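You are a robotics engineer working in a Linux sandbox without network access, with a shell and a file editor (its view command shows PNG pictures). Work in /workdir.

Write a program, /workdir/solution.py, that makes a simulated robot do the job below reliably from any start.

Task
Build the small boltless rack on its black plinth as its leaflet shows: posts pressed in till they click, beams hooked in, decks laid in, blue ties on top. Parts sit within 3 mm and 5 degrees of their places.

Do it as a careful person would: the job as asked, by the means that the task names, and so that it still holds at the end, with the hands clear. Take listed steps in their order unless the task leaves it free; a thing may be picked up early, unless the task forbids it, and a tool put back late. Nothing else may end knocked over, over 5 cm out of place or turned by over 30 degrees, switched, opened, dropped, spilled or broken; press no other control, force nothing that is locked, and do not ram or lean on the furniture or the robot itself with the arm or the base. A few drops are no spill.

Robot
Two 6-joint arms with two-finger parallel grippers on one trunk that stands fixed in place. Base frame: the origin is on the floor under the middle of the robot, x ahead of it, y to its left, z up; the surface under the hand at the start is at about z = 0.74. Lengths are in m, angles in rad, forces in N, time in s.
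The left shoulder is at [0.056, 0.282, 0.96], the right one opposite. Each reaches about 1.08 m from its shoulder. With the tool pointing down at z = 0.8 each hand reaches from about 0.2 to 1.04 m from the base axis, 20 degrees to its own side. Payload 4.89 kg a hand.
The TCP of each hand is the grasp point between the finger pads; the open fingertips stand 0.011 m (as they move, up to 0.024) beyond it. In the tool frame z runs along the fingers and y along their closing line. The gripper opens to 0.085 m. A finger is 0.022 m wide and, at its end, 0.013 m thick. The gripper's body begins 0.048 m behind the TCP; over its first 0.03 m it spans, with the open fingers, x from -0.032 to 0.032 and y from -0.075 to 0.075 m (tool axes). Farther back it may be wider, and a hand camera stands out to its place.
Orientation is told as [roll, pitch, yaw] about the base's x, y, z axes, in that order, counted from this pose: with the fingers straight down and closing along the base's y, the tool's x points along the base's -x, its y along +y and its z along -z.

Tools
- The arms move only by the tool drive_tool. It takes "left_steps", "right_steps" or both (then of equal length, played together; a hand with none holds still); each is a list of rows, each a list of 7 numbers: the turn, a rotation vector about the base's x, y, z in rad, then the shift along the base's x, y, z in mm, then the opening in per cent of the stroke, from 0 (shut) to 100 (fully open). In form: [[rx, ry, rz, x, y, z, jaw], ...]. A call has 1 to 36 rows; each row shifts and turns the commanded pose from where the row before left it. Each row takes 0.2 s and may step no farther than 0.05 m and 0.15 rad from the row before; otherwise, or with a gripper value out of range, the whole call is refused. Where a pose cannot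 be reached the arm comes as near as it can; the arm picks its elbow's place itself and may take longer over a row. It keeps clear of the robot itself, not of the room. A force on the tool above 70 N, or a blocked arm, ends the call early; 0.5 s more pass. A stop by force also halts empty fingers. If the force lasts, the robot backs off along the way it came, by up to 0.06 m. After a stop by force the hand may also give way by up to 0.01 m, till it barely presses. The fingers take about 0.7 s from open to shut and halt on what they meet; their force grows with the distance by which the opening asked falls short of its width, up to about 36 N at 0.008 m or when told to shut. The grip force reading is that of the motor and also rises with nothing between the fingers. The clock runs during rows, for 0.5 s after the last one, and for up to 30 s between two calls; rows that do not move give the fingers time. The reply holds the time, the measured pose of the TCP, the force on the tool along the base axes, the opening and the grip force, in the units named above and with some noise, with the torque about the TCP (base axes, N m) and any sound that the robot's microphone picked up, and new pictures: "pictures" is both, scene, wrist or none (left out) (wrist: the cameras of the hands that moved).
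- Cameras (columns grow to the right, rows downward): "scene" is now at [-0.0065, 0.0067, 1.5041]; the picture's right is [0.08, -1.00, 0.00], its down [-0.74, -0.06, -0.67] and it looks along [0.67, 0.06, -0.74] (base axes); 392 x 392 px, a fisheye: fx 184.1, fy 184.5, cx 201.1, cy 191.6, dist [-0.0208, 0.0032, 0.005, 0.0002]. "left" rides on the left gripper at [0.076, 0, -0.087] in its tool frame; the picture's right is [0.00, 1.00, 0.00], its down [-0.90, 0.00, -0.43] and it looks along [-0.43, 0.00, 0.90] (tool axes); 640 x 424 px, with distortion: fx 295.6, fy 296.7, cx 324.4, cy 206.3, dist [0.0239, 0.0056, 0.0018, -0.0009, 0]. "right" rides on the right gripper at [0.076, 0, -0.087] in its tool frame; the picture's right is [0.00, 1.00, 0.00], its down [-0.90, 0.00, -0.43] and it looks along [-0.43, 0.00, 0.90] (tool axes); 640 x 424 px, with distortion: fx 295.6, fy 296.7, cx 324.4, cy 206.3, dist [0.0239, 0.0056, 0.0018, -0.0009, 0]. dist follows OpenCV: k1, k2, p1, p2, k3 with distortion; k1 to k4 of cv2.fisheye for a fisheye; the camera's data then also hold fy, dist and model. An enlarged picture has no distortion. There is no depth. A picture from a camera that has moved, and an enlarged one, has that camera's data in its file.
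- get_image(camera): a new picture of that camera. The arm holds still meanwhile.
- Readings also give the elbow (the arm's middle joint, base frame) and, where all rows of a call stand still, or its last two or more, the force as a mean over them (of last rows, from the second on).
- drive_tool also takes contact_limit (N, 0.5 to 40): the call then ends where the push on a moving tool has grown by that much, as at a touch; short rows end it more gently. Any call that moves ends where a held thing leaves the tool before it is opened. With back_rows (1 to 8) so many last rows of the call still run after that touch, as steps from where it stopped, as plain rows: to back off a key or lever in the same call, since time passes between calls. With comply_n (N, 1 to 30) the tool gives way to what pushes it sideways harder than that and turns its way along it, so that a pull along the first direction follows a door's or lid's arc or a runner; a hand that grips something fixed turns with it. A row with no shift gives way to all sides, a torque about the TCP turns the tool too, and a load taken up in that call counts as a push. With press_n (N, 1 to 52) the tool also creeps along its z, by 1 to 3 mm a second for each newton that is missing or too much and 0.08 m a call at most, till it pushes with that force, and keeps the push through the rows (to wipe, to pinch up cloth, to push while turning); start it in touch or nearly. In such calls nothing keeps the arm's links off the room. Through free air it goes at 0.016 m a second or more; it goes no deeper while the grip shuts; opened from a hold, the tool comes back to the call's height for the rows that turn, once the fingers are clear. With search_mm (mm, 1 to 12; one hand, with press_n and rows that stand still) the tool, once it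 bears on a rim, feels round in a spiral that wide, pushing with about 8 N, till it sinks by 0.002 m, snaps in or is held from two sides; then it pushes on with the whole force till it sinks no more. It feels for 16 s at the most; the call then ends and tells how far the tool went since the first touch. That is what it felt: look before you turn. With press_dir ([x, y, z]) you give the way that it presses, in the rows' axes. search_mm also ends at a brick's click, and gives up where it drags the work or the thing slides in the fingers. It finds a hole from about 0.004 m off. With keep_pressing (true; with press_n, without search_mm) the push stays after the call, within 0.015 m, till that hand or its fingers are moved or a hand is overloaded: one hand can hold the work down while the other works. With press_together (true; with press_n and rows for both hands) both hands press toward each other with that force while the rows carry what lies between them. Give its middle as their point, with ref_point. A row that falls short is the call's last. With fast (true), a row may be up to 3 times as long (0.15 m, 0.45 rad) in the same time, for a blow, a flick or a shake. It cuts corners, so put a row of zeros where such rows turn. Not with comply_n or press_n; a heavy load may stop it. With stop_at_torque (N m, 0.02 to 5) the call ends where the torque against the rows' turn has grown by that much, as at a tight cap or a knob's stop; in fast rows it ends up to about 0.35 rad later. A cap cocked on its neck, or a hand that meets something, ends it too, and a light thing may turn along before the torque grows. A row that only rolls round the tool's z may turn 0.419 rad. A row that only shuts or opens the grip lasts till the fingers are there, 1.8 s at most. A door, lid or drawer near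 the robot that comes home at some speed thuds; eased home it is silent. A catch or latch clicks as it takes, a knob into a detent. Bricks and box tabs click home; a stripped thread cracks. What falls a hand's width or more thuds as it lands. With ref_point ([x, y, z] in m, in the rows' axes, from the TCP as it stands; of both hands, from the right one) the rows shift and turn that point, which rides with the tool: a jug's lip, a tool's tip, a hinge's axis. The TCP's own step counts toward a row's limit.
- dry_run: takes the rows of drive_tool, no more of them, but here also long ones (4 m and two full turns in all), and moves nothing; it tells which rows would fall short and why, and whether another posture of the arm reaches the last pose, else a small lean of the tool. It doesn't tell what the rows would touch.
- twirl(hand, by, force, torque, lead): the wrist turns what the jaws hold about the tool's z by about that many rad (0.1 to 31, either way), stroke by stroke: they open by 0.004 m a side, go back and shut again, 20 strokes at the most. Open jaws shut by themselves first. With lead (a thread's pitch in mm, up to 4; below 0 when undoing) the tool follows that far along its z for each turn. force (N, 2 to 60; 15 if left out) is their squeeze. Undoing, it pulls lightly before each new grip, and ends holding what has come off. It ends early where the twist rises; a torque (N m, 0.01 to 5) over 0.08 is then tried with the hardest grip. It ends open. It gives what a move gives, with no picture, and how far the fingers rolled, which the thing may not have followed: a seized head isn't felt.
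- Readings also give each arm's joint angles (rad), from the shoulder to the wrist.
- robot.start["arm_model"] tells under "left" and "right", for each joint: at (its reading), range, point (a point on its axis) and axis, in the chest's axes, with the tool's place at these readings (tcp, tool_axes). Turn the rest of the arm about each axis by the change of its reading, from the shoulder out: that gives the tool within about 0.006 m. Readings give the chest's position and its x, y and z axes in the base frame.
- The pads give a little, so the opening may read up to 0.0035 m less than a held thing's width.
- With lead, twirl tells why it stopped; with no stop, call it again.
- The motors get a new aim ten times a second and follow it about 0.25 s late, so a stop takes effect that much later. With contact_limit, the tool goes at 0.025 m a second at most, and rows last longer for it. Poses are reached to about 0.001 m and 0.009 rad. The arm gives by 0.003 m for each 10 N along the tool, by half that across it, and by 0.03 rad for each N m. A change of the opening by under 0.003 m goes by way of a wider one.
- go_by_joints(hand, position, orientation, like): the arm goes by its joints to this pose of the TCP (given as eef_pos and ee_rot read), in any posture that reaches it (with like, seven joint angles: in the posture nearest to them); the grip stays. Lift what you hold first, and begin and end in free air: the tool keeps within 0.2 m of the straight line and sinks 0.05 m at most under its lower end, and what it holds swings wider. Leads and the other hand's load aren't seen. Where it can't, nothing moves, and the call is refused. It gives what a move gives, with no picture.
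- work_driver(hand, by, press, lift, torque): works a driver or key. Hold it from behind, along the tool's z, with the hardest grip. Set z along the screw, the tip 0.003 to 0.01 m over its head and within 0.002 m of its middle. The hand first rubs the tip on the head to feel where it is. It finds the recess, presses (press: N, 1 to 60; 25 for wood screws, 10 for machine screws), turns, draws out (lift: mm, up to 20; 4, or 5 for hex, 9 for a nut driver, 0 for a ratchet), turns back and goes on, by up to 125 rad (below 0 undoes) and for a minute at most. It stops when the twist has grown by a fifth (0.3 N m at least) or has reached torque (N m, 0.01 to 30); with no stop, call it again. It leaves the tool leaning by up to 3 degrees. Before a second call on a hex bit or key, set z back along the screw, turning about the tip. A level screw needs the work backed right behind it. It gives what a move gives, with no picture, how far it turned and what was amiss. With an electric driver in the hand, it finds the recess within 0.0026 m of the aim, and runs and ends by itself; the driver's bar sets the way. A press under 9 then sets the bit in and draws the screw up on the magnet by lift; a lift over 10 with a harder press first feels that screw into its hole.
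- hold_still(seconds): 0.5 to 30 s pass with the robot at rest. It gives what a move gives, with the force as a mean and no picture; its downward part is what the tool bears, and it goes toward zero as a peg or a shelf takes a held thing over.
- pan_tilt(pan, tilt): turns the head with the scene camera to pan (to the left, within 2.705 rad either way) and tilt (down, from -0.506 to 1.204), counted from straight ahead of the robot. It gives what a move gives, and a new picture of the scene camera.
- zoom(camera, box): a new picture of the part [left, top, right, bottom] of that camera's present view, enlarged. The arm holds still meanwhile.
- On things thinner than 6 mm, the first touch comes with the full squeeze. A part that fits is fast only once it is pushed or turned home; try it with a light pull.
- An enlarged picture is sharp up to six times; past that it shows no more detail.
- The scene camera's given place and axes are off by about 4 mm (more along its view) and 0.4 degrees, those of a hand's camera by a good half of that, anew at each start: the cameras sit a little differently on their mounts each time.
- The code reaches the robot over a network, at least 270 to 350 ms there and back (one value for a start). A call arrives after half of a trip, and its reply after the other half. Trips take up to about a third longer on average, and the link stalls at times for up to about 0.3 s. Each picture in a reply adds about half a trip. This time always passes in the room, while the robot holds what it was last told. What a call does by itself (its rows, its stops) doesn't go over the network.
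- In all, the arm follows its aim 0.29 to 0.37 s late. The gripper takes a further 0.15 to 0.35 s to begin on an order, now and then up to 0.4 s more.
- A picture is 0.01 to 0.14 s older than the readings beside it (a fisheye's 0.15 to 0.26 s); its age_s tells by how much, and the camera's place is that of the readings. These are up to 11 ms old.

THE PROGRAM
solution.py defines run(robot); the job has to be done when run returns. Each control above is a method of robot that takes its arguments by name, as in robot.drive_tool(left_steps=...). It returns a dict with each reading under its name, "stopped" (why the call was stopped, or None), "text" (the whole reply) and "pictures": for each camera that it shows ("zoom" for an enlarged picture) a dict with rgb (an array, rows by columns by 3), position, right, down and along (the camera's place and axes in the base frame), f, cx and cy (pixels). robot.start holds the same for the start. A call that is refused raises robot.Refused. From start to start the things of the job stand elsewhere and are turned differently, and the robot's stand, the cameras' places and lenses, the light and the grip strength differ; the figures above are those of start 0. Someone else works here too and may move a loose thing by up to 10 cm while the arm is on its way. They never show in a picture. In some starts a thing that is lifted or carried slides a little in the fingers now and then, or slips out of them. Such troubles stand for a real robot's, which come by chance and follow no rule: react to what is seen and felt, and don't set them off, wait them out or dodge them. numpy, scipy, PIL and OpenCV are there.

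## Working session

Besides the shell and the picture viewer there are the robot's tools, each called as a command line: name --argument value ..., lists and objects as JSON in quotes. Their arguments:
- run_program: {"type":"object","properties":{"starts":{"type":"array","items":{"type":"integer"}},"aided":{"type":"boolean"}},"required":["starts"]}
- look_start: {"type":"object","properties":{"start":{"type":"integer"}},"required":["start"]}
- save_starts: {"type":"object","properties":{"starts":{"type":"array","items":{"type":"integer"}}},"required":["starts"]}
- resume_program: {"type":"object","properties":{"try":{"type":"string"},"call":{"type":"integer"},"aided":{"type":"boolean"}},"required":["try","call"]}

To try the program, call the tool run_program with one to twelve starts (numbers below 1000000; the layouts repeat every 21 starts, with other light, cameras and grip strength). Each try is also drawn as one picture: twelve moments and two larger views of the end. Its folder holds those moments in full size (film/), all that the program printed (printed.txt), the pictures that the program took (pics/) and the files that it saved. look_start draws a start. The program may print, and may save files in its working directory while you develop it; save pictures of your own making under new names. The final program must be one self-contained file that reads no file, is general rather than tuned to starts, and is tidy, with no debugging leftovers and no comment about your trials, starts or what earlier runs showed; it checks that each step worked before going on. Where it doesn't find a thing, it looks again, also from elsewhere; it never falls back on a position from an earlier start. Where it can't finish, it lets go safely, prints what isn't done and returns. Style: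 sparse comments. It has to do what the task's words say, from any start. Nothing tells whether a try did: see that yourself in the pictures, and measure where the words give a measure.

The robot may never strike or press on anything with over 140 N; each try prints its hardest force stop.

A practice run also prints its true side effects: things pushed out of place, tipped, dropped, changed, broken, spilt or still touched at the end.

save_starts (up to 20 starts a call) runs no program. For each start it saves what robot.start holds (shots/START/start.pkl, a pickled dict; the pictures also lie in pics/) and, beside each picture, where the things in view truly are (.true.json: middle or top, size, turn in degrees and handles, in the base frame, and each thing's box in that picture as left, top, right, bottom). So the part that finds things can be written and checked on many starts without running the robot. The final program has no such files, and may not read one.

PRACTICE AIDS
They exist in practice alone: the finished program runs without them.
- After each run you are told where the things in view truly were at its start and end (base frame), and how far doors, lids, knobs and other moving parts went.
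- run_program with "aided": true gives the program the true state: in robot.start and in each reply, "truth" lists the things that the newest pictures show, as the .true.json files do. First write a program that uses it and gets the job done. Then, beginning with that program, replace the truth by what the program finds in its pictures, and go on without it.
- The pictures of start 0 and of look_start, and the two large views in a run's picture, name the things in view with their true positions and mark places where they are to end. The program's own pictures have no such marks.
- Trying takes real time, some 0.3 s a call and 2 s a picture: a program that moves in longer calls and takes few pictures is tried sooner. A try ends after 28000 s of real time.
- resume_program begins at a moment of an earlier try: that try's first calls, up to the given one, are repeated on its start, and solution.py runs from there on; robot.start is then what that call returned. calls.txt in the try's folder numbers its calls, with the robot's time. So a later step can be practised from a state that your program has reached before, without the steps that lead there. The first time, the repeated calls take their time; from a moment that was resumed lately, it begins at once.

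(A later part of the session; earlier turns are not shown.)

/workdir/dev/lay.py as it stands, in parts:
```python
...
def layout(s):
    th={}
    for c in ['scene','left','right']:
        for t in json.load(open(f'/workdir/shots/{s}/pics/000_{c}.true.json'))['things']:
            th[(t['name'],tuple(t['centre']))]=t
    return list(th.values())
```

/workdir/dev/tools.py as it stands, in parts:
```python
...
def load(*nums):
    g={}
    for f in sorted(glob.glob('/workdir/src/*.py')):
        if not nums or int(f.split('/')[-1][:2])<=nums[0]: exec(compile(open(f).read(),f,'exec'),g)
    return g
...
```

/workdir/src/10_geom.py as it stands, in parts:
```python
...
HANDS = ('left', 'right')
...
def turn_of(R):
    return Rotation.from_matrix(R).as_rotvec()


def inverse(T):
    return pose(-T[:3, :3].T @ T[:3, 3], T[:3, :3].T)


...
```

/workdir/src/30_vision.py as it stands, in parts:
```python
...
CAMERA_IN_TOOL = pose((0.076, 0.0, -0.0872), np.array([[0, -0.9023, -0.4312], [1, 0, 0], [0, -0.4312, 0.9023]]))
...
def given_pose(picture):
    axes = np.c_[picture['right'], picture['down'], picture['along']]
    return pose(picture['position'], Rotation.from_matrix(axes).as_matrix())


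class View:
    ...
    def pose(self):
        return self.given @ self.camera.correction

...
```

```bash
cd /workdir && cat src/30_vision.py dev/tools.py dev/lay.py dev/arm0.py dev/e1.py dev/showlog.py dev/mont.py
```

```text
# ---------------------------------------------------------------- pictures and model fitting

CAMERA_IN_TOOL = pose((0.076, 0.0, -0.0872), np.array([[0, -0.9023, -0.4312], [1, 0, 0], [0, -0.4312, 0.9023]]))


class Camera:
    """Holds how a camera sits on its mount, compared with its given place."""

    def __init__(self, place_error, turn_error):
        self.error = np.zeros(6)
        self.spread = np.repeat([turn_error, place_error], 3)

    @property
    def correction(self):
        return pose(self.error[3:], turn(self.error[:3]))


def given_pose(picture):
    axes = np.c_[picture['right'], picture['down'], picture['along']]
    return pose(picture['position'], Rotation.from_matrix(axes).as_matrix())


class View:
    def __init__(self, picture, camera, screens=()):
        self.camera, self.screens = camera, list(screens)
        self.given = given_pose(picture)
        self.focal = np.array([picture['f'], picture.get('fy', picture['f'])])
        self.centre = np.array([picture['cx'], picture['cy']])
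        self.lens = picture.get('dist', np.zeros(4))
        self.fisheye = picture.get('model') == 'fisheye'
        self.rgb = np.asarray(picture['rgb'], np.float32)
        self.size = np.array(self.rgb.shape[1::-1])
        self.slopes = {}

    @property
    def pose(self):
        return self.given @ self.camera.correction

    def project(self, points):
        """Pixels of points in the base frame, and which of them are in the picture."""
        q = apply(inverse(self.pose), points)
        x, y = np.moveaxis(q[..., :2] / np.maximum(q[..., 2:], 1e-3), -1, 0)
        r2, k = x * x + y * y, self.lens
        if self.fisheye:
            a = np.arctan(np.sqrt(r2))
            scale = a * np.polyval(np.r_[k[3::-1], 1], a * a) / np.sqrt(r2 + 1e-12)
            x, y = x * scale, y * scale
        else:
            scale = 1 + k[0] * r2 + k[1] * r2 * r2
            x, y = (x * scale + 2 * k[2] * x * y + k[3] * (r2 + 2 * x * x),
                    y * scale + 2 * k[3] * x * y + k[2] * (r2 + 2 * y * y))
        uv = np.stack([x, y], -1) * self.focal + self.centre
        return uv, (q[..., 2] > 0.02) & np.all((uv > 2) & (uv < self.size - 3), -1)

    def hidden(self, points, others=()):
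        eye, mask = self.pose[:3, 3], np.zeros(len(points), bool)
        for shape, T in self.screens + [(p.shape, p.pose) for p in others]:
            back = inverse(T)
            e, q = apply(back, eye), apply(back, points)
            ray = q - e
            t = np.clip(ray @ (shape.middle - e) / np.sum(ray * ray, 1), 0, 1)
            near = np.linalg.norm(e + t[:, None] * ray - shape.middle, axis=1) < shape.radius
            mask[near] |= shape.hides(e, q[near])
        return mask

    def edge_strength(self, uv, normal, blur):
        """Contrast across the given directions, less the contrast along them."""
        if blur not in self.slopes:
            smooth = cv2.GaussianBlur(self.rgb, (0, 0), blur)
            light = cv2.GaussianBlur(self.rgb.mean(2), (0, 0), 8 * blur + 4)[..., None] + 25
            self.slopes[blur] = [cv2.Scharr(smooth, -1, *d, scale=np.hypot(blur, 0.8) / 32) / light
                                 for d in ((1, 0), (0, 1))]
        gx, gy = (sample(g, uv) for g in self.slopes[blur])
        nx, ny = normal[..., :1], normal[..., 1:]
        return np.linalg.norm(gx * nx + gy * ny, axis=-1) - 0.7 * np.linalg.norm(gy * nx - gx * ny, axis=-1)


def sample(image, uv):
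    flat = uv.reshape(-1, 2).astype(np.float32)
    padded = np.resize(flat, (len(flat) // 512 + 1, 512, 2))
    values = cv2.remap(image, padded, None, cv2.INTER_LINEAR, borderMode=cv2.BORDER_REPLICATE)
    return values.reshape((-1,) + image.shape[2:])[:len(flat)].reshape(uv.shape[:-1] + image.shape[2:])


def visible_edges(view, shape, T, others):
    """The edge points of a posed shape that the view shows: places, pixels, pixel normals, outline flags."""
    eye = apply(inverse(T), view.pose[:3, 3])
    sight = unit(eye - shape.points)
    facing1, facing2 = np.sum(sight * shape.side1, 1), np.sum(sight * shape.side2, 1)
    outline = np.minimum(facing1, facing2) < 0.08
    corner = unit(shape.side1 + shape.side2)
    across = unit(np.cross(shape.tangent, sight))
    across *= np.sign(np.sum(across * corner, 1, keepdims=True))
    local = shape.points + shape.rounding * (np.where(outline[:, None], across, corner) - shape.side1 - shape.side2)
    points = apply(T, local)
    uv, keep = view.project(points)
    keep &= (np.maximum(facing1, facing2) > 0.08) & (np.abs(np.sum(sight * shape.tangent, 1)) < 0.97)
    keep[keep] = ~shape.hides(eye, (shape.points + 0.3 * MM * corner)[keep])
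    keep[keep] = ~view.hidden(points[keep], others)
    along = unit(view.project(points[keep] + shape.tangent[keep] @ T[:3, :3].T * MM)[0] - uv[keep])
    return points[keep], uv[keep], along[:, ::-1] * [1, -1], outline[keep]


def edge_offsets(view, points, uv, normal, reach):
    """Searches across each edge point, up to reach (m); gives pixel offsets, their trust and the search width."""
    depth = apply(inverse(view.pose), points)[:, 2]
    width = np.clip(reach * view.focal[0] / depth, 1.5, 40)
    blur = float(np.clip(2.0 ** np.round(np.log2(np.median(width) / 6)), 0.5, 4))
    steps = np.linspace(-1, 1, 25)
    probes = uv[:, None] + (width[:, None] * steps)[..., None] * normal[:, None]
    strength = view.edge_strength(probes, normal[:, None], blur)
    mid = strength[:, 1:-1]
    peaks = (mid >= strength[:, :-2]) & (mid > strength[:, 2:]) & (mid > 0)
    merit = np.where(peaks, np.sqrt(np.abs(mid)) * np.exp(-1.5 * steps[1:-1] ** 2), 0)
    best, rows = merit.argmax(1) + 1, np.arange(len(uv))
    a, b, c = (strength[rows, best + k] for k in (-1, 0, 1))
    fine = np.clip(0.5 * (a - c) / np.minimum(a - 2 * b + c, -1e-9), -0.5, 0.5)
    trust = np.where(merit.max(1) > 0, b * b / (b * b + 0.02 ** 2), 0)
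    return (steps[best] + fine / 12) * width, trust, width


def fit(parts, views, reaches, freedom, others=(), cameras=()):
    """Moves the parts (and corrects the cameras) till their edges lie on those in the views.

    freedom(part) gives how far each may turn about and shift along the base's axes, or a 6x6 stiffness.
    """
    count = 6 * (len(parts) + len(cameras))
    moved = np.zeros(count)
    stiffness = np.zeros((count, count))
    for i, spread in enumerate([freedom(p) for p in parts] + [c.spread for c in cameras]):
        stiffness[6 * i:6 * i + 6, 6 * i:6 * i + 6] = spread if np.ndim(spread) == 2 else np.diag(1 / spread ** 2)
    moved[6 * len(parts):] = np.ravel([c.error for c in cameras])
    for reach in reaches:
        rows, offsets, trusts, widths = [], [], [], []
        for view, (i, part) in itertools.product(views, enumerate(parts)):
            rest = [p for p in (*parts, *others) if p is not part]
            points, uv, normal, outline = visible_edges(view, part.shape, part.pose, rest)
            if len(points) < 5:
                continue
            offset, trust, width = edge_offsets(view, points, uv, normal, reach * MM)
            T = view.pose
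            q = apply(inverse(T), points)
            pull = np.c_[normal, -np.sum(normal * q[:, :2], 1) / q[:, 2]] * view.focal[0] / q[:, 2:]
            push = pull @ T[:3, :3].T
            J = np.zeros((len(q), count))
            J[:, 6 * i:6 * i + 6] = np.c_[np.cross(points - part.middle, push), push]
            if view.camera in cameras:
                k = 6 * (len(parts) + list(cameras).index(view.camera))
                J[:, k:k + 6] = -np.c_[np.cross(q, pull), pull]
            noise = np.hypot(1.0, 0.5 * MM * view.focal[0] / q[:, 2])
            rows.append(J)
            offsets.append(offset)
            trusts.append(trust * np.where(outline, 1, 0.35) / noise ** 2)
            widths.append(width)
        if not rows:
            return
        J, offset, trust, width = (np.concatenate(v) for v in (rows, offsets, trusts, widths))
        step = np.zeros(count)
        for tolerance in (0.8, 0.45, 0.3):
            weight = trust / (1 + ((offset - J @ step) / (tolerance * width)) ** 2) ** 2
            step = np.linalg.solve((J.T * weight) @ J + stiffness, (J.T * weight) @ offset - stiffness @ moved)
        moved += step
        for part, s in zip(parts, step.reshape(-1, 6)):
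            middle, R = part.middle, turn(s[:3])
            part.pose = pose(middle + s[3:] - R @ middle, R) @ part.pose
        for camera, s in zip(cameras, step.reshape(-1, 6)[len(parts):]):
            camera.error = camera.error + s


def edge_support(part, views, others=()):
    """The share of the part's visible edges that the views bear out, and how many points that rests on."""
    good = total = 0.0
    for view in views:
        points, uv, normal, outline = visible_edges(view, part.shape, part.pose, [p for p in others if p is not part])
        if len(points) >= 5:
            offset, trust, width = edge_offsets(view, points, uv, normal, 1.5 * MM)
            weight = np.where(outline, 1, 0.4)
            good += np.sum(weight * trust * np.exp(-(offset / (0.55 * width)) ** 2))
            total += weight.sum()
    return good / max(total, 1e-9), total


def free(_):
    return np.repeat([0.3, 0.03], 3)


def level(_):
    return np.array([1e-5, 1e-5, 0.3, 0.03, 0.03, 0.003])

import sys,pickle,glob,time
sys.path.insert(0,'/workdir/dev')
from mont import mont
from lay import layout
def load(*nums):
    g={}
    for f in sorted(glob.glob('/workdir/src/*.py')):
        if not nums or int(f.split('/')[-1][:2])<=nums[0]: exec(compile(open(f).read(),f,'exec'),g)
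    return g
import numpy as np,cv2
np.set_printoptions(precision=3,suppress=True,linewidth=180)
def overlay(g,view,parts,k=2,crop=None,gam=0.7):
    im=(255*(view.rgb[:,:,::-1]/255.)**gam).astype(np.uint8)
    im=cv2.resize(im,None,fx=k,fy=k,interpolation=cv2.INTER_CUBIC)
    for p in parts:
        pts,uv,n,o=g['visible_edges'](view,p.shape,p.pose,[q for q in parts if q is not p])
        for (u,v),oo in zip((uv+0.5)*k-0.5,o): cv2.circle(im,(int(u*16),int(v*16)),12,(0,255,0) if oo else (255,0,255),-1,cv2.LINE_AA,4)
    if crop: im=im[crop[1]*k:crop[3]*k,crop[0]*k:crop[2]*k]
    return im
def true_parts(g,things):
    out=[]
    for t in things:
        k=t['name'].split()[-1]
        if k in g['SHAPES']:
            T=g['flat_pose'](*t['centre'][:2],t['foot_top_z'][0],np.radians(t['yaw']))
            p=g['Part'](k,T); p.truth=t; out.append(p)
    return out
def ppose(T):
    from scipy.spatial.transform import Rotation
    return '%s %s'%(np.round(T[:3,3]*1000,2),np.round(Rotation.from_matrix(T[:3,:3]).as_euler('xyz',degrees=True),2))
import json,pickle
def layout(s):
    th={}
    for c in ['scene','left','right']:
        for t in json.load(open(f'/workdir/shots/{s}/pics/000_{c}.true.json'))['things']:
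            th[(t['name'],tuple(t['centre']))]=t
    return list(th.values())
import pickle
np.set_printoptions(precision=2,suppress=True,linewidth=200)
TOOL_DOWN = np.diag([-1.0, 1.0, -1.0])
def rpy(r,p,y): return Rotation.from_euler('xyz',[r,p,y],degrees=True).as_matrix()@TOOL_DOWN
def pp(T): return '%s %s'%(np.round(T[:3,3]*1000,2),np.round(Rotation.from_matrix(T[:3,:3]).as_euler('xyz',degrees=True),2))
LOG=[]
class A:
    def __init__(s,robot,h):
        s.r,s.h=robot,h; s.last=robot.start; s.jaw=100; s.bias=np.zeros(3); s.cam=Camera(0.0025,0.004)
    @property
    def tool(s): return pose(s.last[s.h+'_eef_pos']+s.bias,Rotation.from_euler('xyz',s.last[s.h+'_ee_rot']).as_matrix()@TOOL_DOWN)
    @property
    def F(s): return np.array(s.last[s.h+'_contact_force'])
    def say(s,t):
        snd=[l for l in s.last['text'].split('\n') if not l.startswith(('left','right','chest','head','time','pictures'))]
        print(t,s.last['time_s'],s.tool[:3,3]*1000,np.degrees(s.last[s.h+'_ee_rot']),'F',s.F,'T',s.last[s.h+'_torque'],'w',s.last[s.h+'_grip_width'],snd)
    def rows(s,rows,**kw):
        s.last=s.r.drive_tool(**{s.h+'_steps':[[float(x) for x in r] for r in rows]},**kw); return s.last
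    def to(s,T,step=0.04,hold=0,**kw):
        T0=s.tool; d=T[:3,3]-T0[:3,3]; w=turn_of(T[:3,:3]@T0[:3,:3].T)
        n=int(max(1,np.ceil(np.linalg.norm(d)/step),np.ceil(np.linalg.norm(w)/0.13)))
        rows=[[*(w/n),*(d/n*1000),s.jaw]]*n+[[0]*6+[s.jaw]]*hold
        while rows:
            s.rows(rows[:36],**kw); rows=rows[36:]
            if s.last['stopped']: s.say('stop'); break
    def by(s,d,n=1,hold=0,**kw): s.rows([[0,0,0,*(np.array(d)/n),s.jaw]]*n+[[0]*6+[s.jaw]]*hold,**kw)
    def grip(s,j): s.jaw=j; s.rows([[0]*6+[j]]*2); s.say('grip')
    def look(s,tag='',box=None):
        if box is None:
            s.rows([[0]*6+[s.jaw]],pictures='wrist'); p=s.last['pictures'][s.h]
        else:
            p=s.r.zoom(camera=s.h,box=[int(b) for b in box])['pictures']['zoom']
        T=given_pose(p)@inverse(CAMERA_IN_TOOL); s.bias=T[:3,3]-s.last[s.h+'_eef_pos']; s.seen=T
        LOG.append((tag,s.h,p,s.last[s.h+'_grip_width']))
        return View(p,s.cam,[(hand_outline(s.last[s.h+'_grip_width']),T)])
    def aim(s,tgt,d,R):
        C=pose((0,0,0),R)@CAMERA_IN_TOOL
        s.to(pose(np.array(tgt)-C[:3,2]*d-C[:3,3],R))
    def zoom(s,v,P,k,tag=''):
        (u,w),_=v.project(np.array(P)); a,b=320/k,212/k; u=np.clip(u,a,640-a); w=np.clip(w,b,424-b)
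        return s.look(tag,[u-a,w-b,u+a,w+b])
def truth_parts(things):
    out=[]
    for t in things:
        k=t['name'].split()[-1]
        if k in SHAPES: out.append(Part(k,flat_pose(*t['centre'][:2],t['foot_top_z'][0],t['yaw']*DEG)))
    return out
def near(parts,k,xy): return min((p for p in parts if p.kind==k),key=lambda p:np.linalg.norm(p.middle[:2]-xy))
def both(robot,l,r,Tl,Tr,**kw):
    S=[]
    for a,T in((l,Tl),(r,Tr)):
        T0=a.tool; S.append((turn_of(T[:3,:3]@T0[:3,:3].T),T[:3,3]-T0[:3,3]))
    n=int(max(max(np.ceil(np.linalg.norm(d)/0.045),np.ceil(np.linalg.norm(w)/0.14),1) for w,d in S))
    rows=[[[*map(float,w/n),*map(float,d/n*1000),100]]*n+[[0]*6+[100]]*3 for w,d in S]
    l.last=r.last=robot.drive_tool(left_steps=rows[0],right_steps=rows[1],**kw)
    if l.last['stopped']: print(l.last['stopped'])
    for a,T in((l,Tl),(r,Tr)):
        d=gap(a.tool,T)
        if d[0]>0.004 or d[1]>0.02: print('short',a.h,d)
    return l.last
def run(robot):
    l,r=A(robot,'left'),A(robot,'right'); out=[]
    P=[(0.56,0.30,1.15,0,0),(0.82,0.26,1.12,-8,15),(0.80,0.36,1.10,-5,-90),(0.72,0.10,1.10,-10,-50),(0.50,0.52,1.15,0,-35)]
    mk=lambda p,s:pose((p[0],s*p[1],p[2]),rpy(0,p[3],s*p[4]))
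    both(robot,l,r,pose((0.56,0.30,1.15),rpy(0,0,0)),pose((0.56,-0.30,1.15),rpy(0,0,0)))
    for i,j in ((0,1),(1,2),(2,3),(3,0)):
        out.append(both(robot,l,r,mk(P[i],1),mk(P[j],-1),pictures='wrist'))
    out.append(both(robot,l,r,mk(P[4],1),mk(P[4],-1),pictures='wrist'))
    s=robot.pan_tilt(pan=0.0,tilt=0.75); out.append(s)
    v=View(s['pictures']['scene'],Camera(0.004,0.007))
    for p in ((0.8,0.22,0.8),(0.78,-0.22,0.76)):
        (u,w),_=v.project(np.array(p)); out.append(robot.zoom(camera='scene',box=[int(u-52),int(w-52),int(u+52),int(w+52)]))
    pickle.dump(out,open('log.pkl','wb'))
import sys,cv2,numpy as np,pickle
sys.path.insert(0,'/workdir/dev')
from mont import mont
L=pickle.load(open(sys.argv[1]+'/log.pkl','rb'))
ims=[]
for e in L:
    t,h,p=e[:3]
    if len(sys.argv)>2 and t not in sys.argv[2:]: continue
    i=(255*(p['rgb'][::-1,::-1,::-1]/255.)**0.7).astype(np.uint8).copy(); cv2.putText(i,t,(5,20),0,0.7,(0,255,255),2); ims.append(i)
mont(ims[:12],3,'/workdir/dev/m.png')
import sys, cv2, numpy as np
def mont(files, cols, out, w=None):
    ims=[cv2.imread(f) if isinstance(f,str) else f for f in files]
    if w: ims=[cv2.resize(i,(w,int(i.shape[0]*w/i.shape[1])),interpolation=cv2.INTER_AREA if w<i.shape[1] else cv2.INTER_CUBIC) for i in ims]
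    H=max(i.shape[0] for i in ims); W=max(i.shape[1] for i in ims)
    rows=(len(ims)+cols-1)//cols
    o=np.zeros((rows*H,cols*W,3),np.uint8)
    for k,i in enumerate(ims):
        o[(k//cols)*H:(k//cols)*H+i.shape[0],(k%cols)*W:(k%cols)*W+i.shape[1]]=i
    cv2.imwrite(out,o)
if __name__=='__main__':
    mont(sys.argv[4:],int(sys.argv[2]),sys.argv[1],int(sys.argv[3]) or None)
```

```bash
cd /workdir && ls start0/pics pics shots/0 shots/0/pics runs/010_start3 runs/010_start3/pics && python3 -c "
import sys; sys.path.insert(0,'dev')
from lay import layout
for t in layout(0): print(t)
" && python3 -c "
import pickle
s=pickle.load(open('shots/0/start.pkl','rb'))
print(s.keys()); print(s['arm_model']); print(s['text'])"
```

```text
pics:

runs/010_start3:
calls.txt
film
film.png
log.pkl
pics
printed.txt
solution.py

runs/010_start3/pics:
000_left.json
000_left.png
000_right.json
000_right.png
000_scene.json
000_scene.png
002_left.json
002_left.png
002_right.json
002_right.png
004_left.json
004_left.png
004_right.json
004_right.png
005_left.json
005_left.png
005_right.json
005_right.png
007_left.json
007_left.png
007_right.json
007_right.png
008_left.json
008_left.png
008_right.json
008_right.png
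010_scene.json
010_scene.png
011_zoom.json
011_zoom.png
012_zoom.json
012_zoom.png

shots/0:
pics
start.pkl

shots/0/pics:
000_left.json
000_left.png
000_left.true.json
000_right.json
000_right.png
000_right.true.json
000_scene.json
000_scene.png
000_scene.true.json

start0/pics:
000_left.json
000_left.png
000_right.json
000_right.png
000_scene.json
000_scene.png
{'name': 'rack plinth', 'centre': [0.898, -0.072, 0.759], 'size': [0.26, 0.14, 0.038], 'yaw': -93.0, 'tilt': 0, 'foot_top_z': [0.74, 0.778], 'box': [450, 219, 647, 313]}
{'name': 'rack beam', 'centre': [0.654, -0.085, 0.761], 'size': [0.203, 0.01, 0.027], 'yaw': -90.0, 'tilt': 0, 'foot_top_z': [0.748, 0.775], 'box': [497, 100, 660, 113]}
{'name': 'rack beam', 'centre': [0.691, -0.085, 0.761], 'size': [0.203, 0.01, 0.027], 'yaw': -90.0, 'tilt': 0, 'foot_top_z': [0.748, 0.775], 'box': [491, 130, 659, 143]}
{'name': 'rack deck', 'centre': [0.7, -0.325, 0.757], 'size': [0.18, 0.114, 0.035], 'yaw': -84.0, 'tilt': 0, 'foot_top_z': [0.74, 0.775], 'box': [315, 90, 458, 187]}
{'name': 'rack beam', 'centre': [0.728, -0.085, 0.761], 'size': [0.203, 0.01, 0.027], 'yaw': -90.0, 'tilt': 0, 'foot_top_z': [0.748, 0.775], 'box': [484, 159, 656, 172]}
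{'name': 'rack beam', 'centre': [0.765, -0.085, 0.761], 'size': [0.203, 0.01, 0.027], 'yaw': -90.0, 'tilt': 0, 'foot_top_z': [0.748, 0.775], 'box': [477, 185, 642, 198]}
{'name': 'rack deck', 'centre': [0.899, -0.308, 0.757], 'size': [0.18, 0.114, 0.035], 'yaw': -4.0, 'tilt': 0, 'foot_top_z': [0.74, 0.775], 'box': [344, 211, 432, 307]}
{'name': 'end tie', 'centre': [0.674, 0.18, 0.75], 'size': [0.022, 0.13, 0.021], 'yaw': -6.0, 'tilt': 0, 'foot_top_z': [0.74, 0.761]}
{'name': 'end tie', 'centre': [0.753, 0.123, 0.75], 'size': [0.022, 0.13, 0.021], 'yaw': 13.0, 'tilt': 0, 'foot_top_z': [0.74, 0.761], 'box': [646, 178, 659, 198]}
{'name': 'rack post', 'centre': [1.021, 0.044, 0.842], 'size': [0.035, 0.02, 0.205], 'yaw': -97.0, 'tilt': 0, 'foot_top_z': [0.74, 0.945], 'box': [566, 313, 624, 354]}
{'name': 'rack post', 'centre': [0.86, 0.163, 0.85], 'size': [0.035, 0.02, 0.205], 'yaw': -116.0, 'tilt': 0, 'foot_top_z': [0.748, 0.953]}
{'name': 'rack post', 'centre': [1.043, 0.107, 0.842], 'size': [0.035, 0.02, 0.205], 'yaw': -161.0, 'tilt': 0, 'foot_top_z': [0.74, 0.945], 'box': [599, 323, 664, 381]}
{'name': 'rack post', 'centre': [0.883, 0.22, 0.85], 'size': [0.035, 0.02, 0.205], 'yaw': -25.0, 'tilt': 0, 'foot_top_z': [0.748, 0.953]}
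{'name': 'white tray', 'centre': [0.73, 0.44, 0.76], 'size': [0.29, 0.185, 0.04], 'yaw': -90.0, 'tilt': 0, 'foot_top_z': [0.74, 0.78]}
dict_keys(['stopped', 'text', 'time_s', 'left_eef_pos', 'left_ee_rot', 'left_contact_force', 'left_torque', 'left_grip_width', 'left_grasp_force', 'left_joint angles', 'left_elbow', 'right_eef_pos', 'right_ee_rot', 'right_contact_force', 'right_torque', 'right_grip_width', 'right_grasp_force', 'right_joint angles', 'right_elbow', 'chest position', 'chest axes', 'head pan, tilt', 'pictures', 'arm_model'])
{'left': {'at': [0.02548, 0.2419, 0.0, 1.59872, 1.84062, 1.5708, 0.02496], 'range': [[-2.96706, 2.96706], [-1.65806, 1.95477], [0.0, 0.0], [0.03491, 2.86234], [-1.15192, 4.76475], [-2.96706, 2.96706], [-3.05433, 3.05433]], 'point': [[0.06, 0.42, 0.0], [0.0565, 0.282, 0.0], [0.0565, 0.282, 0.0], [0.1616, 0.4104, 0.4126], [0.5393, 0.4008, 0.3081], [0.5361, 0.2738, 0.3081], [0.636, 0.2713, 0.2081]], 'axis': [[0.0, 0.0, -1.0], [0.0255, 0.9997, 0.0], [0.0, 0.0, 0.0], [0.0255, 0.9997, 0.0], [-0.0255, -0.9997, 0.0], [0.9997, -0.0255, 0.0001], [-0.0001, 0.0001, 1.0]], 'slides': [False, False, False, False, False, False, False], 'tcp': [0.636, 0.2712, 0.0661], 'tool_axes': [[-1.0, 0.0005, -0.0001], [0.0005, 1.0, -0.0001], [0.0001, -0.0001, -1.0]]}, 'right': {'at': [-0.19443, 0.2892, 0.0, 1.44286, 1.73224, 1.57184, -0.19426], 'range': [[-2.96706, 2.96706], [-1.65806, 1.95477], [0.0, 0.0], [0.03491, 2.86234], [-1.15192, 4.76475], [-2.96706, 2.96706], [-3.05433, 3.05433]], 'point': [[0.06, -0.42, 0.0], [0.0867, -0.2846, 0.0], [0.0867, -0.2846, 0.0], [0.1803, -0.4365, 0.4074], [0.5599, -0.5113, 0.3444], [0.5844, -0.3867, 0.3444], [0.6825, -0.4061, 0.2444]], 'axis': [[0.0, 0.0, 1.0], [0.1932, 0.9812, 0.0], [0.0, 0.0, 0.0], [0.1932, 0.9812, 0.0], [-0.1932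, -0.9812, 0.0], [-0.9812, 0.1932, -0.0002], [0.0, -0.001, -1.0]], 'slides': [False, False, False, False, False, False, False], 'tcp': [0.6825, -0.4062, 0.1024], 'tool_axes': [[-1.0, 0.0002, 0.0], [0.0002, 1.0, -0.001], [0.0, -0.001, -1.0]]}}
time_s: 0.0
left_eef_pos: [0.6362, 0.2709, 1.0262]
left_ee_rot: [0.0, 0.0, 0.0]
left_contact_force: [0.6, 0.1, -0.6]
left_torque: [0.02, -0.01, 0.03]
left_grip_width: 0.0853
left_grasp_force: 0.0
left_joint angles: [0.026, 0.243, 0.0, 1.599, 1.841, 1.571, 0.024]
left_elbow: [0.161, 0.414, 1.3714]
right_eef_pos: [0.6823, -0.4063, 1.0625]
right_ee_rot: [-0.002, 0.0, 0.0]
right_contact_force: [-0.2, -0.2, -0.4]
right_torque: [-0.02, -0.02, 0.0]
right_grip_width: 0.0849
right_grasp_force: 0.0
right_joint angles: [-0.194, 0.29, 0.0, 1.443, 1.733, 1.573, -0.194]
right_elbow: [0.1808, -0.4385, 1.3673]
chest position: [-0.0001, -0.0002, 0.9599]
chest axes: [[1.0, -0.0004, 0.0], [0.0004, 1.0, 0.0], [0.0, 0.0, 1.0]]
head pan, tilt: [0.084, 0.834]
```

View /workdir/start0/pics/000_scene.png

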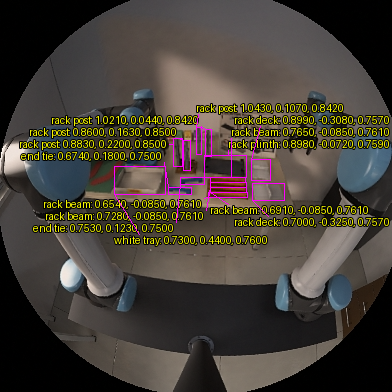

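```bash
cd /workdir && python3 dev/mont.py dev/m.png 3 640 runs/010_start8/pics/00[2-8]_left.png runs/010_start8/pics/00[2-8]_right.png runs/010_start8/pics/01[12]_zoom.png && python3 - <<'E'
import sys; sys.path.insert(0,'dev')
from lay import layout
import numpy as np
for s in range(21):
    L=layout(s)
    print(s,' | '.join('%s %.3f %.3f %.3f y%d%s'%(t['name'].split()[-1][:4],*t['centre'],t['yaw'],' T%d'%t['tilt'] if t['tilt'] else '') for t in sorted(L,key=lambda t:t['name']) if t['name'].split()[-1] in('plinth','post')))
E
```

```text
0 plin 0.898 -0.072 0.759 y-93 | post 1.021 0.044 0.842 y-97 | post 0.860 0.163 0.850 y-116 | post 1.043 0.107 0.842 y-161 | post 0.883 0.220 0.850 y-25
1 plin 0.916 -0.188 0.759 y-85 | post 1.036 -0.019 0.842 y-99 | post 0.703 -0.042 0.842 y45 | post 1.093 0.083 0.842 y61 | post 0.866 0.072 0.850 y41
2 plin 0.894 -0.173 0.759 y-77 | post 0.876 0.071 0.850 y149 | post 0.991 0.146 0.842 y129 | post 0.663 0.092 0.842 y-148 | post 0.767 0.086 0.842 y38
3 plin 0.764 0.016 0.759 y-134 | post 0.851 0.372 0.842 y-153 | post 1.103 0.169 0.843 y145 | post 0.828 0.095 0.766 y-60 T90 | post 0.906 -0.040 0.842 y112
4 plin 0.890 -0.135 0.759 y-90 | post 0.625 0.074 0.842 y-118 | post 0.888 0.120 0.850 y108 | post 0.901 0.232 0.842 y-146 | post 0.799 0.057 0.842 y-37
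5 plin 0.758 -0.019 0.759 y-139 | post 0.888 0.114 0.842 y-85 | post 1.044 0.173 0.842 y-53 | post 0.892 0.311 0.842 y105 | post 0.955 -0.014 0.842 y123
6 plin 0.768 0.018 0.759 y-141 | post 0.943 0.318 0.843 y166 | post 1.110 0.209 0.842 y24 | post 0.651 0.277 0.842 y-157 | post 0.970 0.038 0.842 y-138
7 plin 0.896 -0.121 0.759 y-89 | post 0.789 0.148 0.842 y-122 | post 0.905 0.250 0.842 y-77 | post 0.760 0.004 0.842 y-66 | post 0.624 -0.021 0.842 y80
8 plin 0.868 -0.056 0.759 y-89 | post 1.057 0.215 0.750 y102 T90 | post 0.995 0.272 0.842 y80 | post 0.861 0.334 0.782 y91 T70 | post 0.743 0.066 0.842 y81
9 plin 0.900 -0.086 0.759 y-91 | post 0.648 0.122 0.842 y-34 | post 1.035 0.123 0.842 y81 | post 0.614 0.045 0.842 y62 | post 1.017 0.295 0.842 y33
10 plin 0.873 -0.016 0.759 y-83 | post 0.722 0.196 0.842 y128 | post 0.894 0.219 0.850 y-104 | post 0.777 0.163 0.842 y-64 | post 0.723 0.286 0.842 y42
11 plin 0.911 -0.089 0.759 y-88 | post 1.011 0.139 0.842 y39 | post 0.795 0.251 0.843 y124 | post 0.684 0.064 0.842 y-115 | post 0.879 0.293 0.842 y-55
12 plin 0.727 0.072 0.759 y-140 | post 0.983 0.075 0.842 y-174 | post 0.956 0.193 0.842 y21 | post 0.825 0.249 0.850 y27 | post 0.860 0.367 0.842 y-10
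13 plin 0.871 -0.118 0.759 y-89 | post 0.722 0.056 0.842 y33 | post 1.045 0.056 0.842 y89 | post 0.875 0.268 0.842 y90 | post 0.962 0.057 0.842 y-28
14 plin 0.897 -0.119 0.759 y-100 | post 0.904 0.206 0.843 y87 | post 1.044 0.134 0.842 y14 | post 0.890 0.109 0.850 y27 | post 0.670 0.051 0.842 y3
15 plin 0.873 0.014 0.759 y-93 | post 0.812 0.194 0.842 y158 | post 0.885 0.291 0.850 y72 | post 0.736 0.203 0.842 y-81 | post 0.753 0.296 0.842 y-180
16 plin 0.890 -0.085 0.759 y-90 | post 0.986 0.088 0.842 y82 | post 0.807 0.219 0.842 y127 | post 0.704 0.112 0.778 y119 T90 | post 0.896 0.288 0.842 y141
17 plin 0.936 -0.156 0.759 y-98 | post 0.806 0.162 0.842 y144 | post 0.903 0.219 0.842 y-88 | post 1.040 0.056 0.842 y-98 | post 0.799 0.046 0.842 y90
18 plin 0.893 -0.100 0.759 y-88 | post 0.859 0.249 0.843 y-132 | post 0.667 0.059 0.842 y55 | post 1.017 0.168 0.842 y-133 | post 0.978 0.285 0.842 y8
19 plin 0.890 0.015 0.759 y-90 | post 0.749 0.335 0.842 y-31 | post 0.776 0.171 0.842 y-86 | post 0.843 0.183 0.842 y-31 | post 0.791 0.259 0.842 y132
20 plin 0.882 -0.066 0.759 y-97 | post 1.000 0.279 0.842 y-55 | post 0.712 0.087 0.842 y-29 | post 1.013 0.108 0.842 y157 | post 0.934 0.335 0.842 y142
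```

View /workdir/dev/m.png

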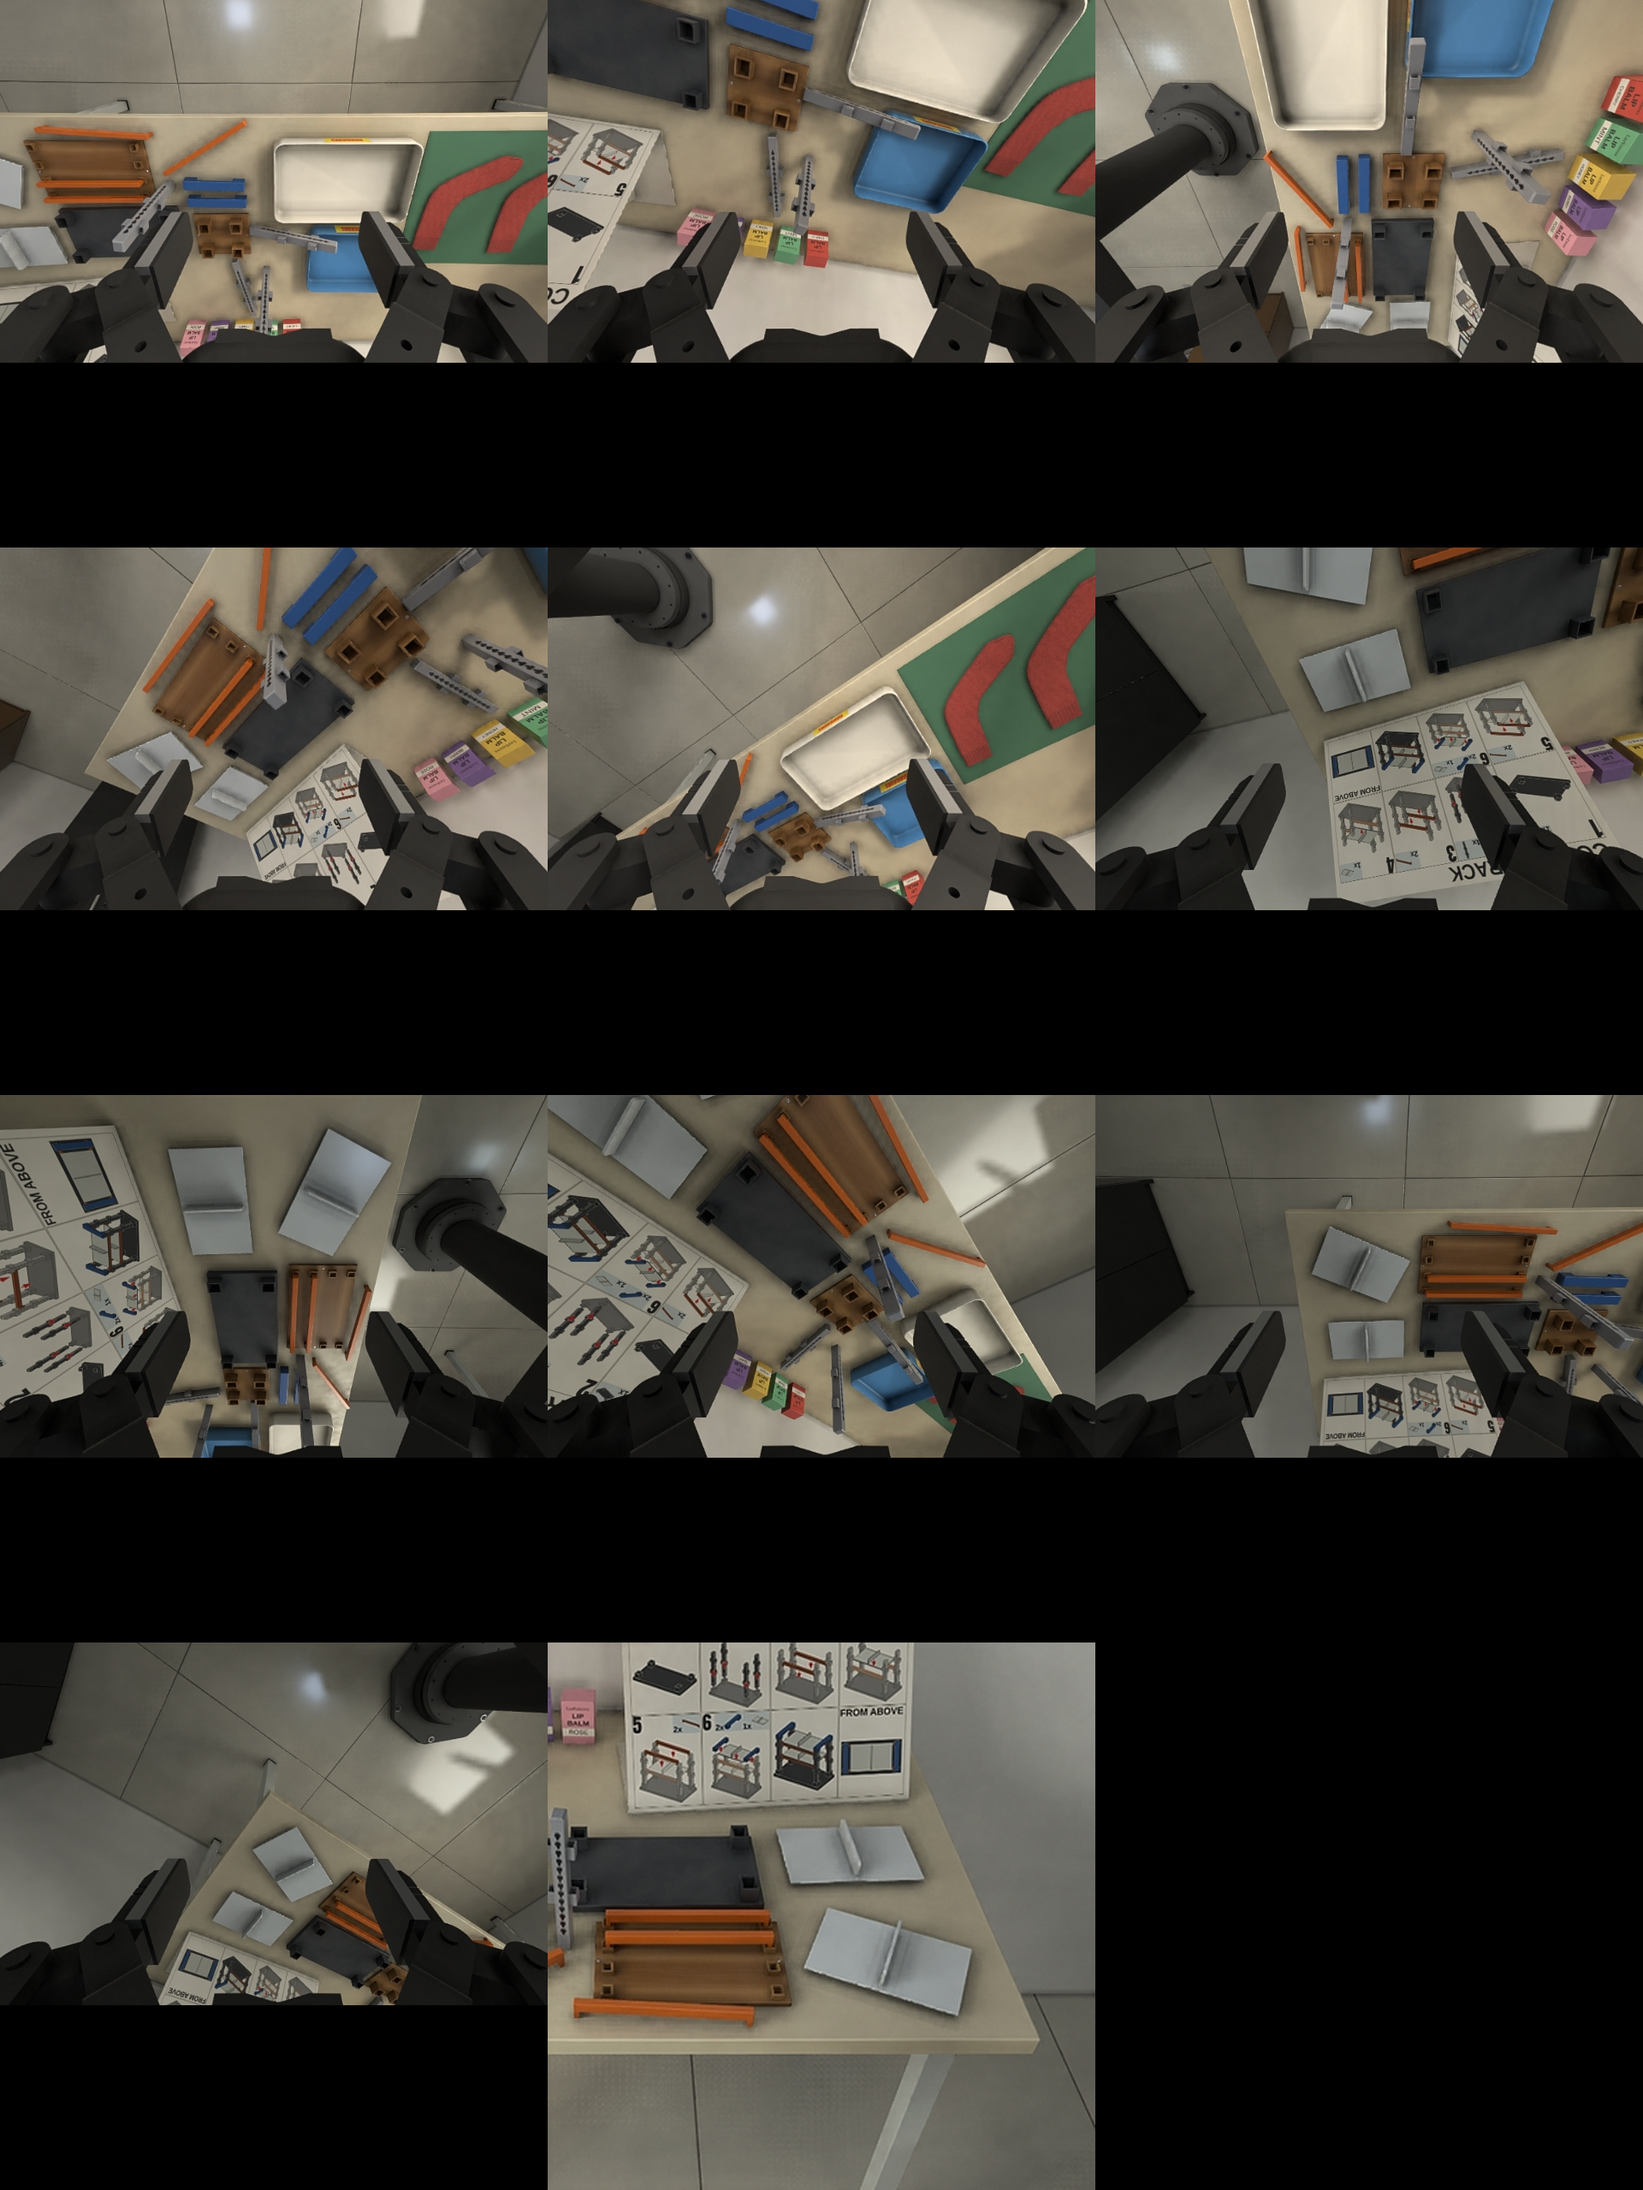

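```bash
cd /workdir && cat > dev/t2.py <<'E'
from tools import *
g=load(); globals().update(g)
TD=np.diag([-1.,1,-1])
for run in ('010_start3','010_start8'):
    L=pickle.load(open(f'/workdir/runs/{run}/log.pkl','rb'))
    for h in HANDS:
        for r in L[:5]:
            T=pose(r[h+'_eef_pos'],Rotation.from_euler('xyz',r[h+'_ee_rot']).as_matrix()@TD)
            C=given_pose(r['pictures'][h]); S=C@inverse(CAMERA_IN_TOOL)
            print(h,T[:3,3]*1000,np.degrees(r[h+'_ee_rot']),'base',(S[:3,3]-T[:3,3])*1000,'tool',(inverse(T)@S)[:3,3]*1000,turn_of(T[:3,:3].T@S[:3,:3])*1000,r[h+'_joint angles'],r[h+'_contact_force'])
print(L[0]['text']); print({k:v for k,v in L[0]['pictures']['left'].items() if k!='rgb'})
E
cd dev && python3 t2.py; cat ../runs/010_start8/calls.txt | cut -c1-250
```

```text
left [ 560.3  302.  1147.5] [0. 0. 0.] base [-0.508 -1.151 -0.687] tool [ 0.508 -1.151  0.687] [0.216 2.416 0.422] [-0.031, 0.01, 0.0, 1.55, 1.56, 1.571, -0.031] [0.7, -0.3, -0.3]
left [ 820.6  260.4 1120.1] [ 0.115 -8.079 14.782] base [-0.267 -1.128 -0.439] tool [ 0.603 -1.024  0.356] [0.305 2.08  0.787] [0.047, 0.618, 0.0, 0.852, 1.604, 1.614, 0.302] [-0.8, 0.2, 0.2]
left [ 797.9  360.7 1100.2] [  0.     -4.985 -89.725] base [-0.705 -1.382 -0.284] tool [-1.348 -0.711  0.403] [ 1.569  1.375 -0.436] [-0.131, 0.588, 0.0, 0.909, 1.485, 1.485, -1.696] [-0.7, 0.8, 1.0]
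left [ 719.3   98.1 1100.8] [ -0.172  -9.912 -49.79 ] base [-0.398 -1.172 -0.514] tool [-0.541 -1.059  0.619] [2.486 2.188 0.934] [0.236, 0.469, 0.0, 1.134, 1.742, 1.464, -0.628] [0.3, -0.1, 0.6]
left [ 499.9  523.3 1152.5] [ -0.115  -0.115 -35.409] base [-0.642 -1.178 -0.394] tool [-0.158 -1.331  0.397] [-0.095  1.88  -0.008] [-0.532, -0.143, 0.0, 1.677, 1.534, 1.569, -1.15] [0.5, -0.1, 0.6]
right [ 820.2 -259.5 1120.3] [  0.115  -8.021 -15.011] base [-0.482  0.928  0.564] tool [ 0.62   0.773 -0.655] [-0.352  2.196  0.94 ] [0.047, 0.616, 0.0, 0.853, 1.604, 1.611, 0.307] [0.2, 0.6, 0.4]
right [ 799.2 -360.6 1098.8] [-0.286 -5.214 90.069] base [-0.693  1.24   0.588] tool [-1.289  0.689 -0.477] [-1.411  0.914 -0.077] [-0.133, 0.588, 0.0, 0.915, 1.494, 1.48, -1.705] [-0.6, 0.2, 0.1]
right [ 719.7 -100.1 1100.3] [ 0.115 -9.912 50.134] base [-0.591  1.198  0.111] tool [-0.552  1.222 -0.014] [-0.509  0.783  1.738] [0.232, 0.468, 0.0, 1.14, 1.747, 1.466, -0.635] [-0.9, -0.4, 0.5]
right [ 561.2 -304.4 1151.6] [ 0.229  0.115 -0.172] base [-0.729  0.899  0.408] tool [ 0.733  0.898 -0.403] [0.667 1.806 0.859] [-0.038, 0.01, 0.0, 1.538, 1.546, 1.567, -0.035] [-0.4, 0.3, -0.3]
right [ 498.4 -516.  1147.5] [ 0.    -0.229 35.122] base [-0.861  1.162  0.368] tool [ 0.034  1.446 -0.368] [-0.891  3.066  1.199] [-0.52, -0.152, 0.0, 1.698, 1.548, 1.567, -1.133] [-0.1, 0.2, -0.8]
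left [ 562.8  301.2 1149.2] [0. 0. 0.] base [-0.761  0.075 -0.646] tool [0.761 0.075 0.646] [-1.443  1.879 -0.65 ] [-0.03, 0.016, 0.0, 1.538, 1.555, 1.571, -0.03] [0.4, -0.1, -0.5]
left [ 820.1  260.8 1119.5] [ 0.    -8.079 15.011] base [-0.668  0.243 -0.44 ] tool [0.638 0.408 0.354] [-1.218  2.093 -0.231] [0.047, 0.614, 0.0, 0.857, 1.606, 1.613, 0.305] [-0.6, -0.4, -0.5]
left [ 800.1  361.6 1099.7] [ -0.115  -5.157 -90.069] base [-1.054 -0.382 -0.576] tool [-0.33  -1.053  0.61 ] [0.531 1.883 0.432] [-0.133, 0.595, 0.0, 0.899, 1.48, 1.482, -1.707] [-0.6, 0.0, 0.1]
left [ 716.3   99.1 1097.1] [  0.172  -9.969 -50.019] base [-0.971 -0.184 -0.548] tool [ 0.571 -0.864  0.454] [-0.49   2.447 -0.213] [0.236, 0.459, 0.0, 1.162, 1.765, 1.47, -0.628] [1.2, -0.5, 0.0]
left [ 505.7  518.4 1152. ] [ -0.229   0.    -35.122] base [-0.864 -0.148 -0.405] tool [ 0.621 -0.617  0.408] [-1.974  2.655 -1.44 ] [-0.517, -0.129, 0.0, 1.669, 1.536, 1.569, -1.127] [0.9, -0.2, -0.3]
right [ 822.7 -261.  1117.6] [  0.115  -7.964 -15.011] base [0.404 0.917 0.163] tool [-0.174  0.99  -0.139] [-1.879  2.357 -0.931] [0.045, 0.621, 0.0, 0.85, 1.606, 1.611, 0.304] [-0.3, 0.3, 0.7]
right [ 798.6 -358.4 1101.8] [-0.229 -4.985 90.184] base [0.236 1.329 0.572] tool [-1.373 -0.242 -0.453] [-2.167 -1.698 -0.74 ] [-0.127, 0.588, 0.0, 0.906, 1.485, 1.484, -1.702] [-0.7, -0.4, -0.9]
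right [ 718.8 -102.7 1100.2] [  0.229 -10.084  50.077] base [0.423 1.466 0.593] tool [-1.478  0.618 -0.337] [-1.357  0.665 -0.148] [0.229, 0.463, 0.0, 1.148, 1.749, 1.463, -0.639] [0.7, -0.1, 0.2]
right [ 560.7 -297.5 1152.5] [-0.172 -0.057 -0.229] base [0.535 1.25  0.326] tool [-0.531  1.251 -0.329] [-1.857  0.618 -0.706] [-0.021, 0.012, 0.0, 1.534, 1.55, 1.574, -0.017] [-0.3, -0.5, 0.5]
right [ 500.  -519.2 1148.4] [ 0.    -0.115 34.893] base [0.52  1.453 0.321] tool [-1.258  0.895 -0.318] [-2.539  0.373 -0.211] [-0.524, -0.145, 0.0, 1.691, 1.546, 1.569, -1.133] [0.1, 0.1, -1.0]
time_s: 5.0
left_eef_pos: [0.5628, 0.3012, 1.1492]
left_ee_rot: [0.0, 0.0, 0.0]
left_contact_force: [0.4, -0.1, -0.5]
left_mean force: [-0.35, 0.11, 0.18]
left_torque: [-0.01, 0.01, 0.01]
left_grip_width: 0.085
left_grasp_force: 0.1
left_joint angles: [-0.03, 0.016, 0.0, 1.538, 1.555, 1.571, -0.03]
left_elbow: [0.0674, 0.4127, 1.3863]
right_eef_pos: [0.8227, -0.261, 1.1176]
right_ee_rot: [0.002, -0.139, -0.262]
right_contact_force: [-0.3, 0.3, 0.7]
right_mean force: [0.9, 0.09, 0.14]
right_torque: [-0.02, -0.02, 0.02]
right_grip_width: 0.085
right_grasp_force: 0.1
right_joint angles: [0.045, 0.621, 0.0, 0.85, 1.606, 1.611, 0.304]
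right_elbow: [0.3062, -0.4028, 1.302]
left joints allow a turn about the tool's z of: [2.967, -2.967]
right joints allow a turn about the tool's z of: [2.618, -3.316]
chest position: [0.0002, 0.0, 0.9602]
chest axes: [[1.0, 0.0, 0.0001], [0.0, 1.0, 0.0], [-0.0001, 0.0, 1.0]]
head pan, tilt: [-0.047, 0.737]
{'position': array([0.486, 0.301, 1.236]), 'right': array([-0.001,  1.   ,  0.001]), 'down': array([ 0.903, -0.   ,  0.429]), 'along': array([ 0.429,  0.002, -0.903]), 'f': 295.6, 'cx': 324.4, 'cy': 206.3, 'fy': 296.7, 'dist': array([ 0.024,  0.006,  0.002, -0.001,  0.   ]), 'model': 'radial', 'age_s': 0.1}
1 2.2 s drive_tool
2 5.0 s drive_tool
3 9.7 s drive_tool
4 14.3 s drive_tool
5 17.7 s drive_tool
6 21.8 s drive_tool
7 23.6 s pan_tilt
8 24.1 s zoom
9 24.5 s zoom
```

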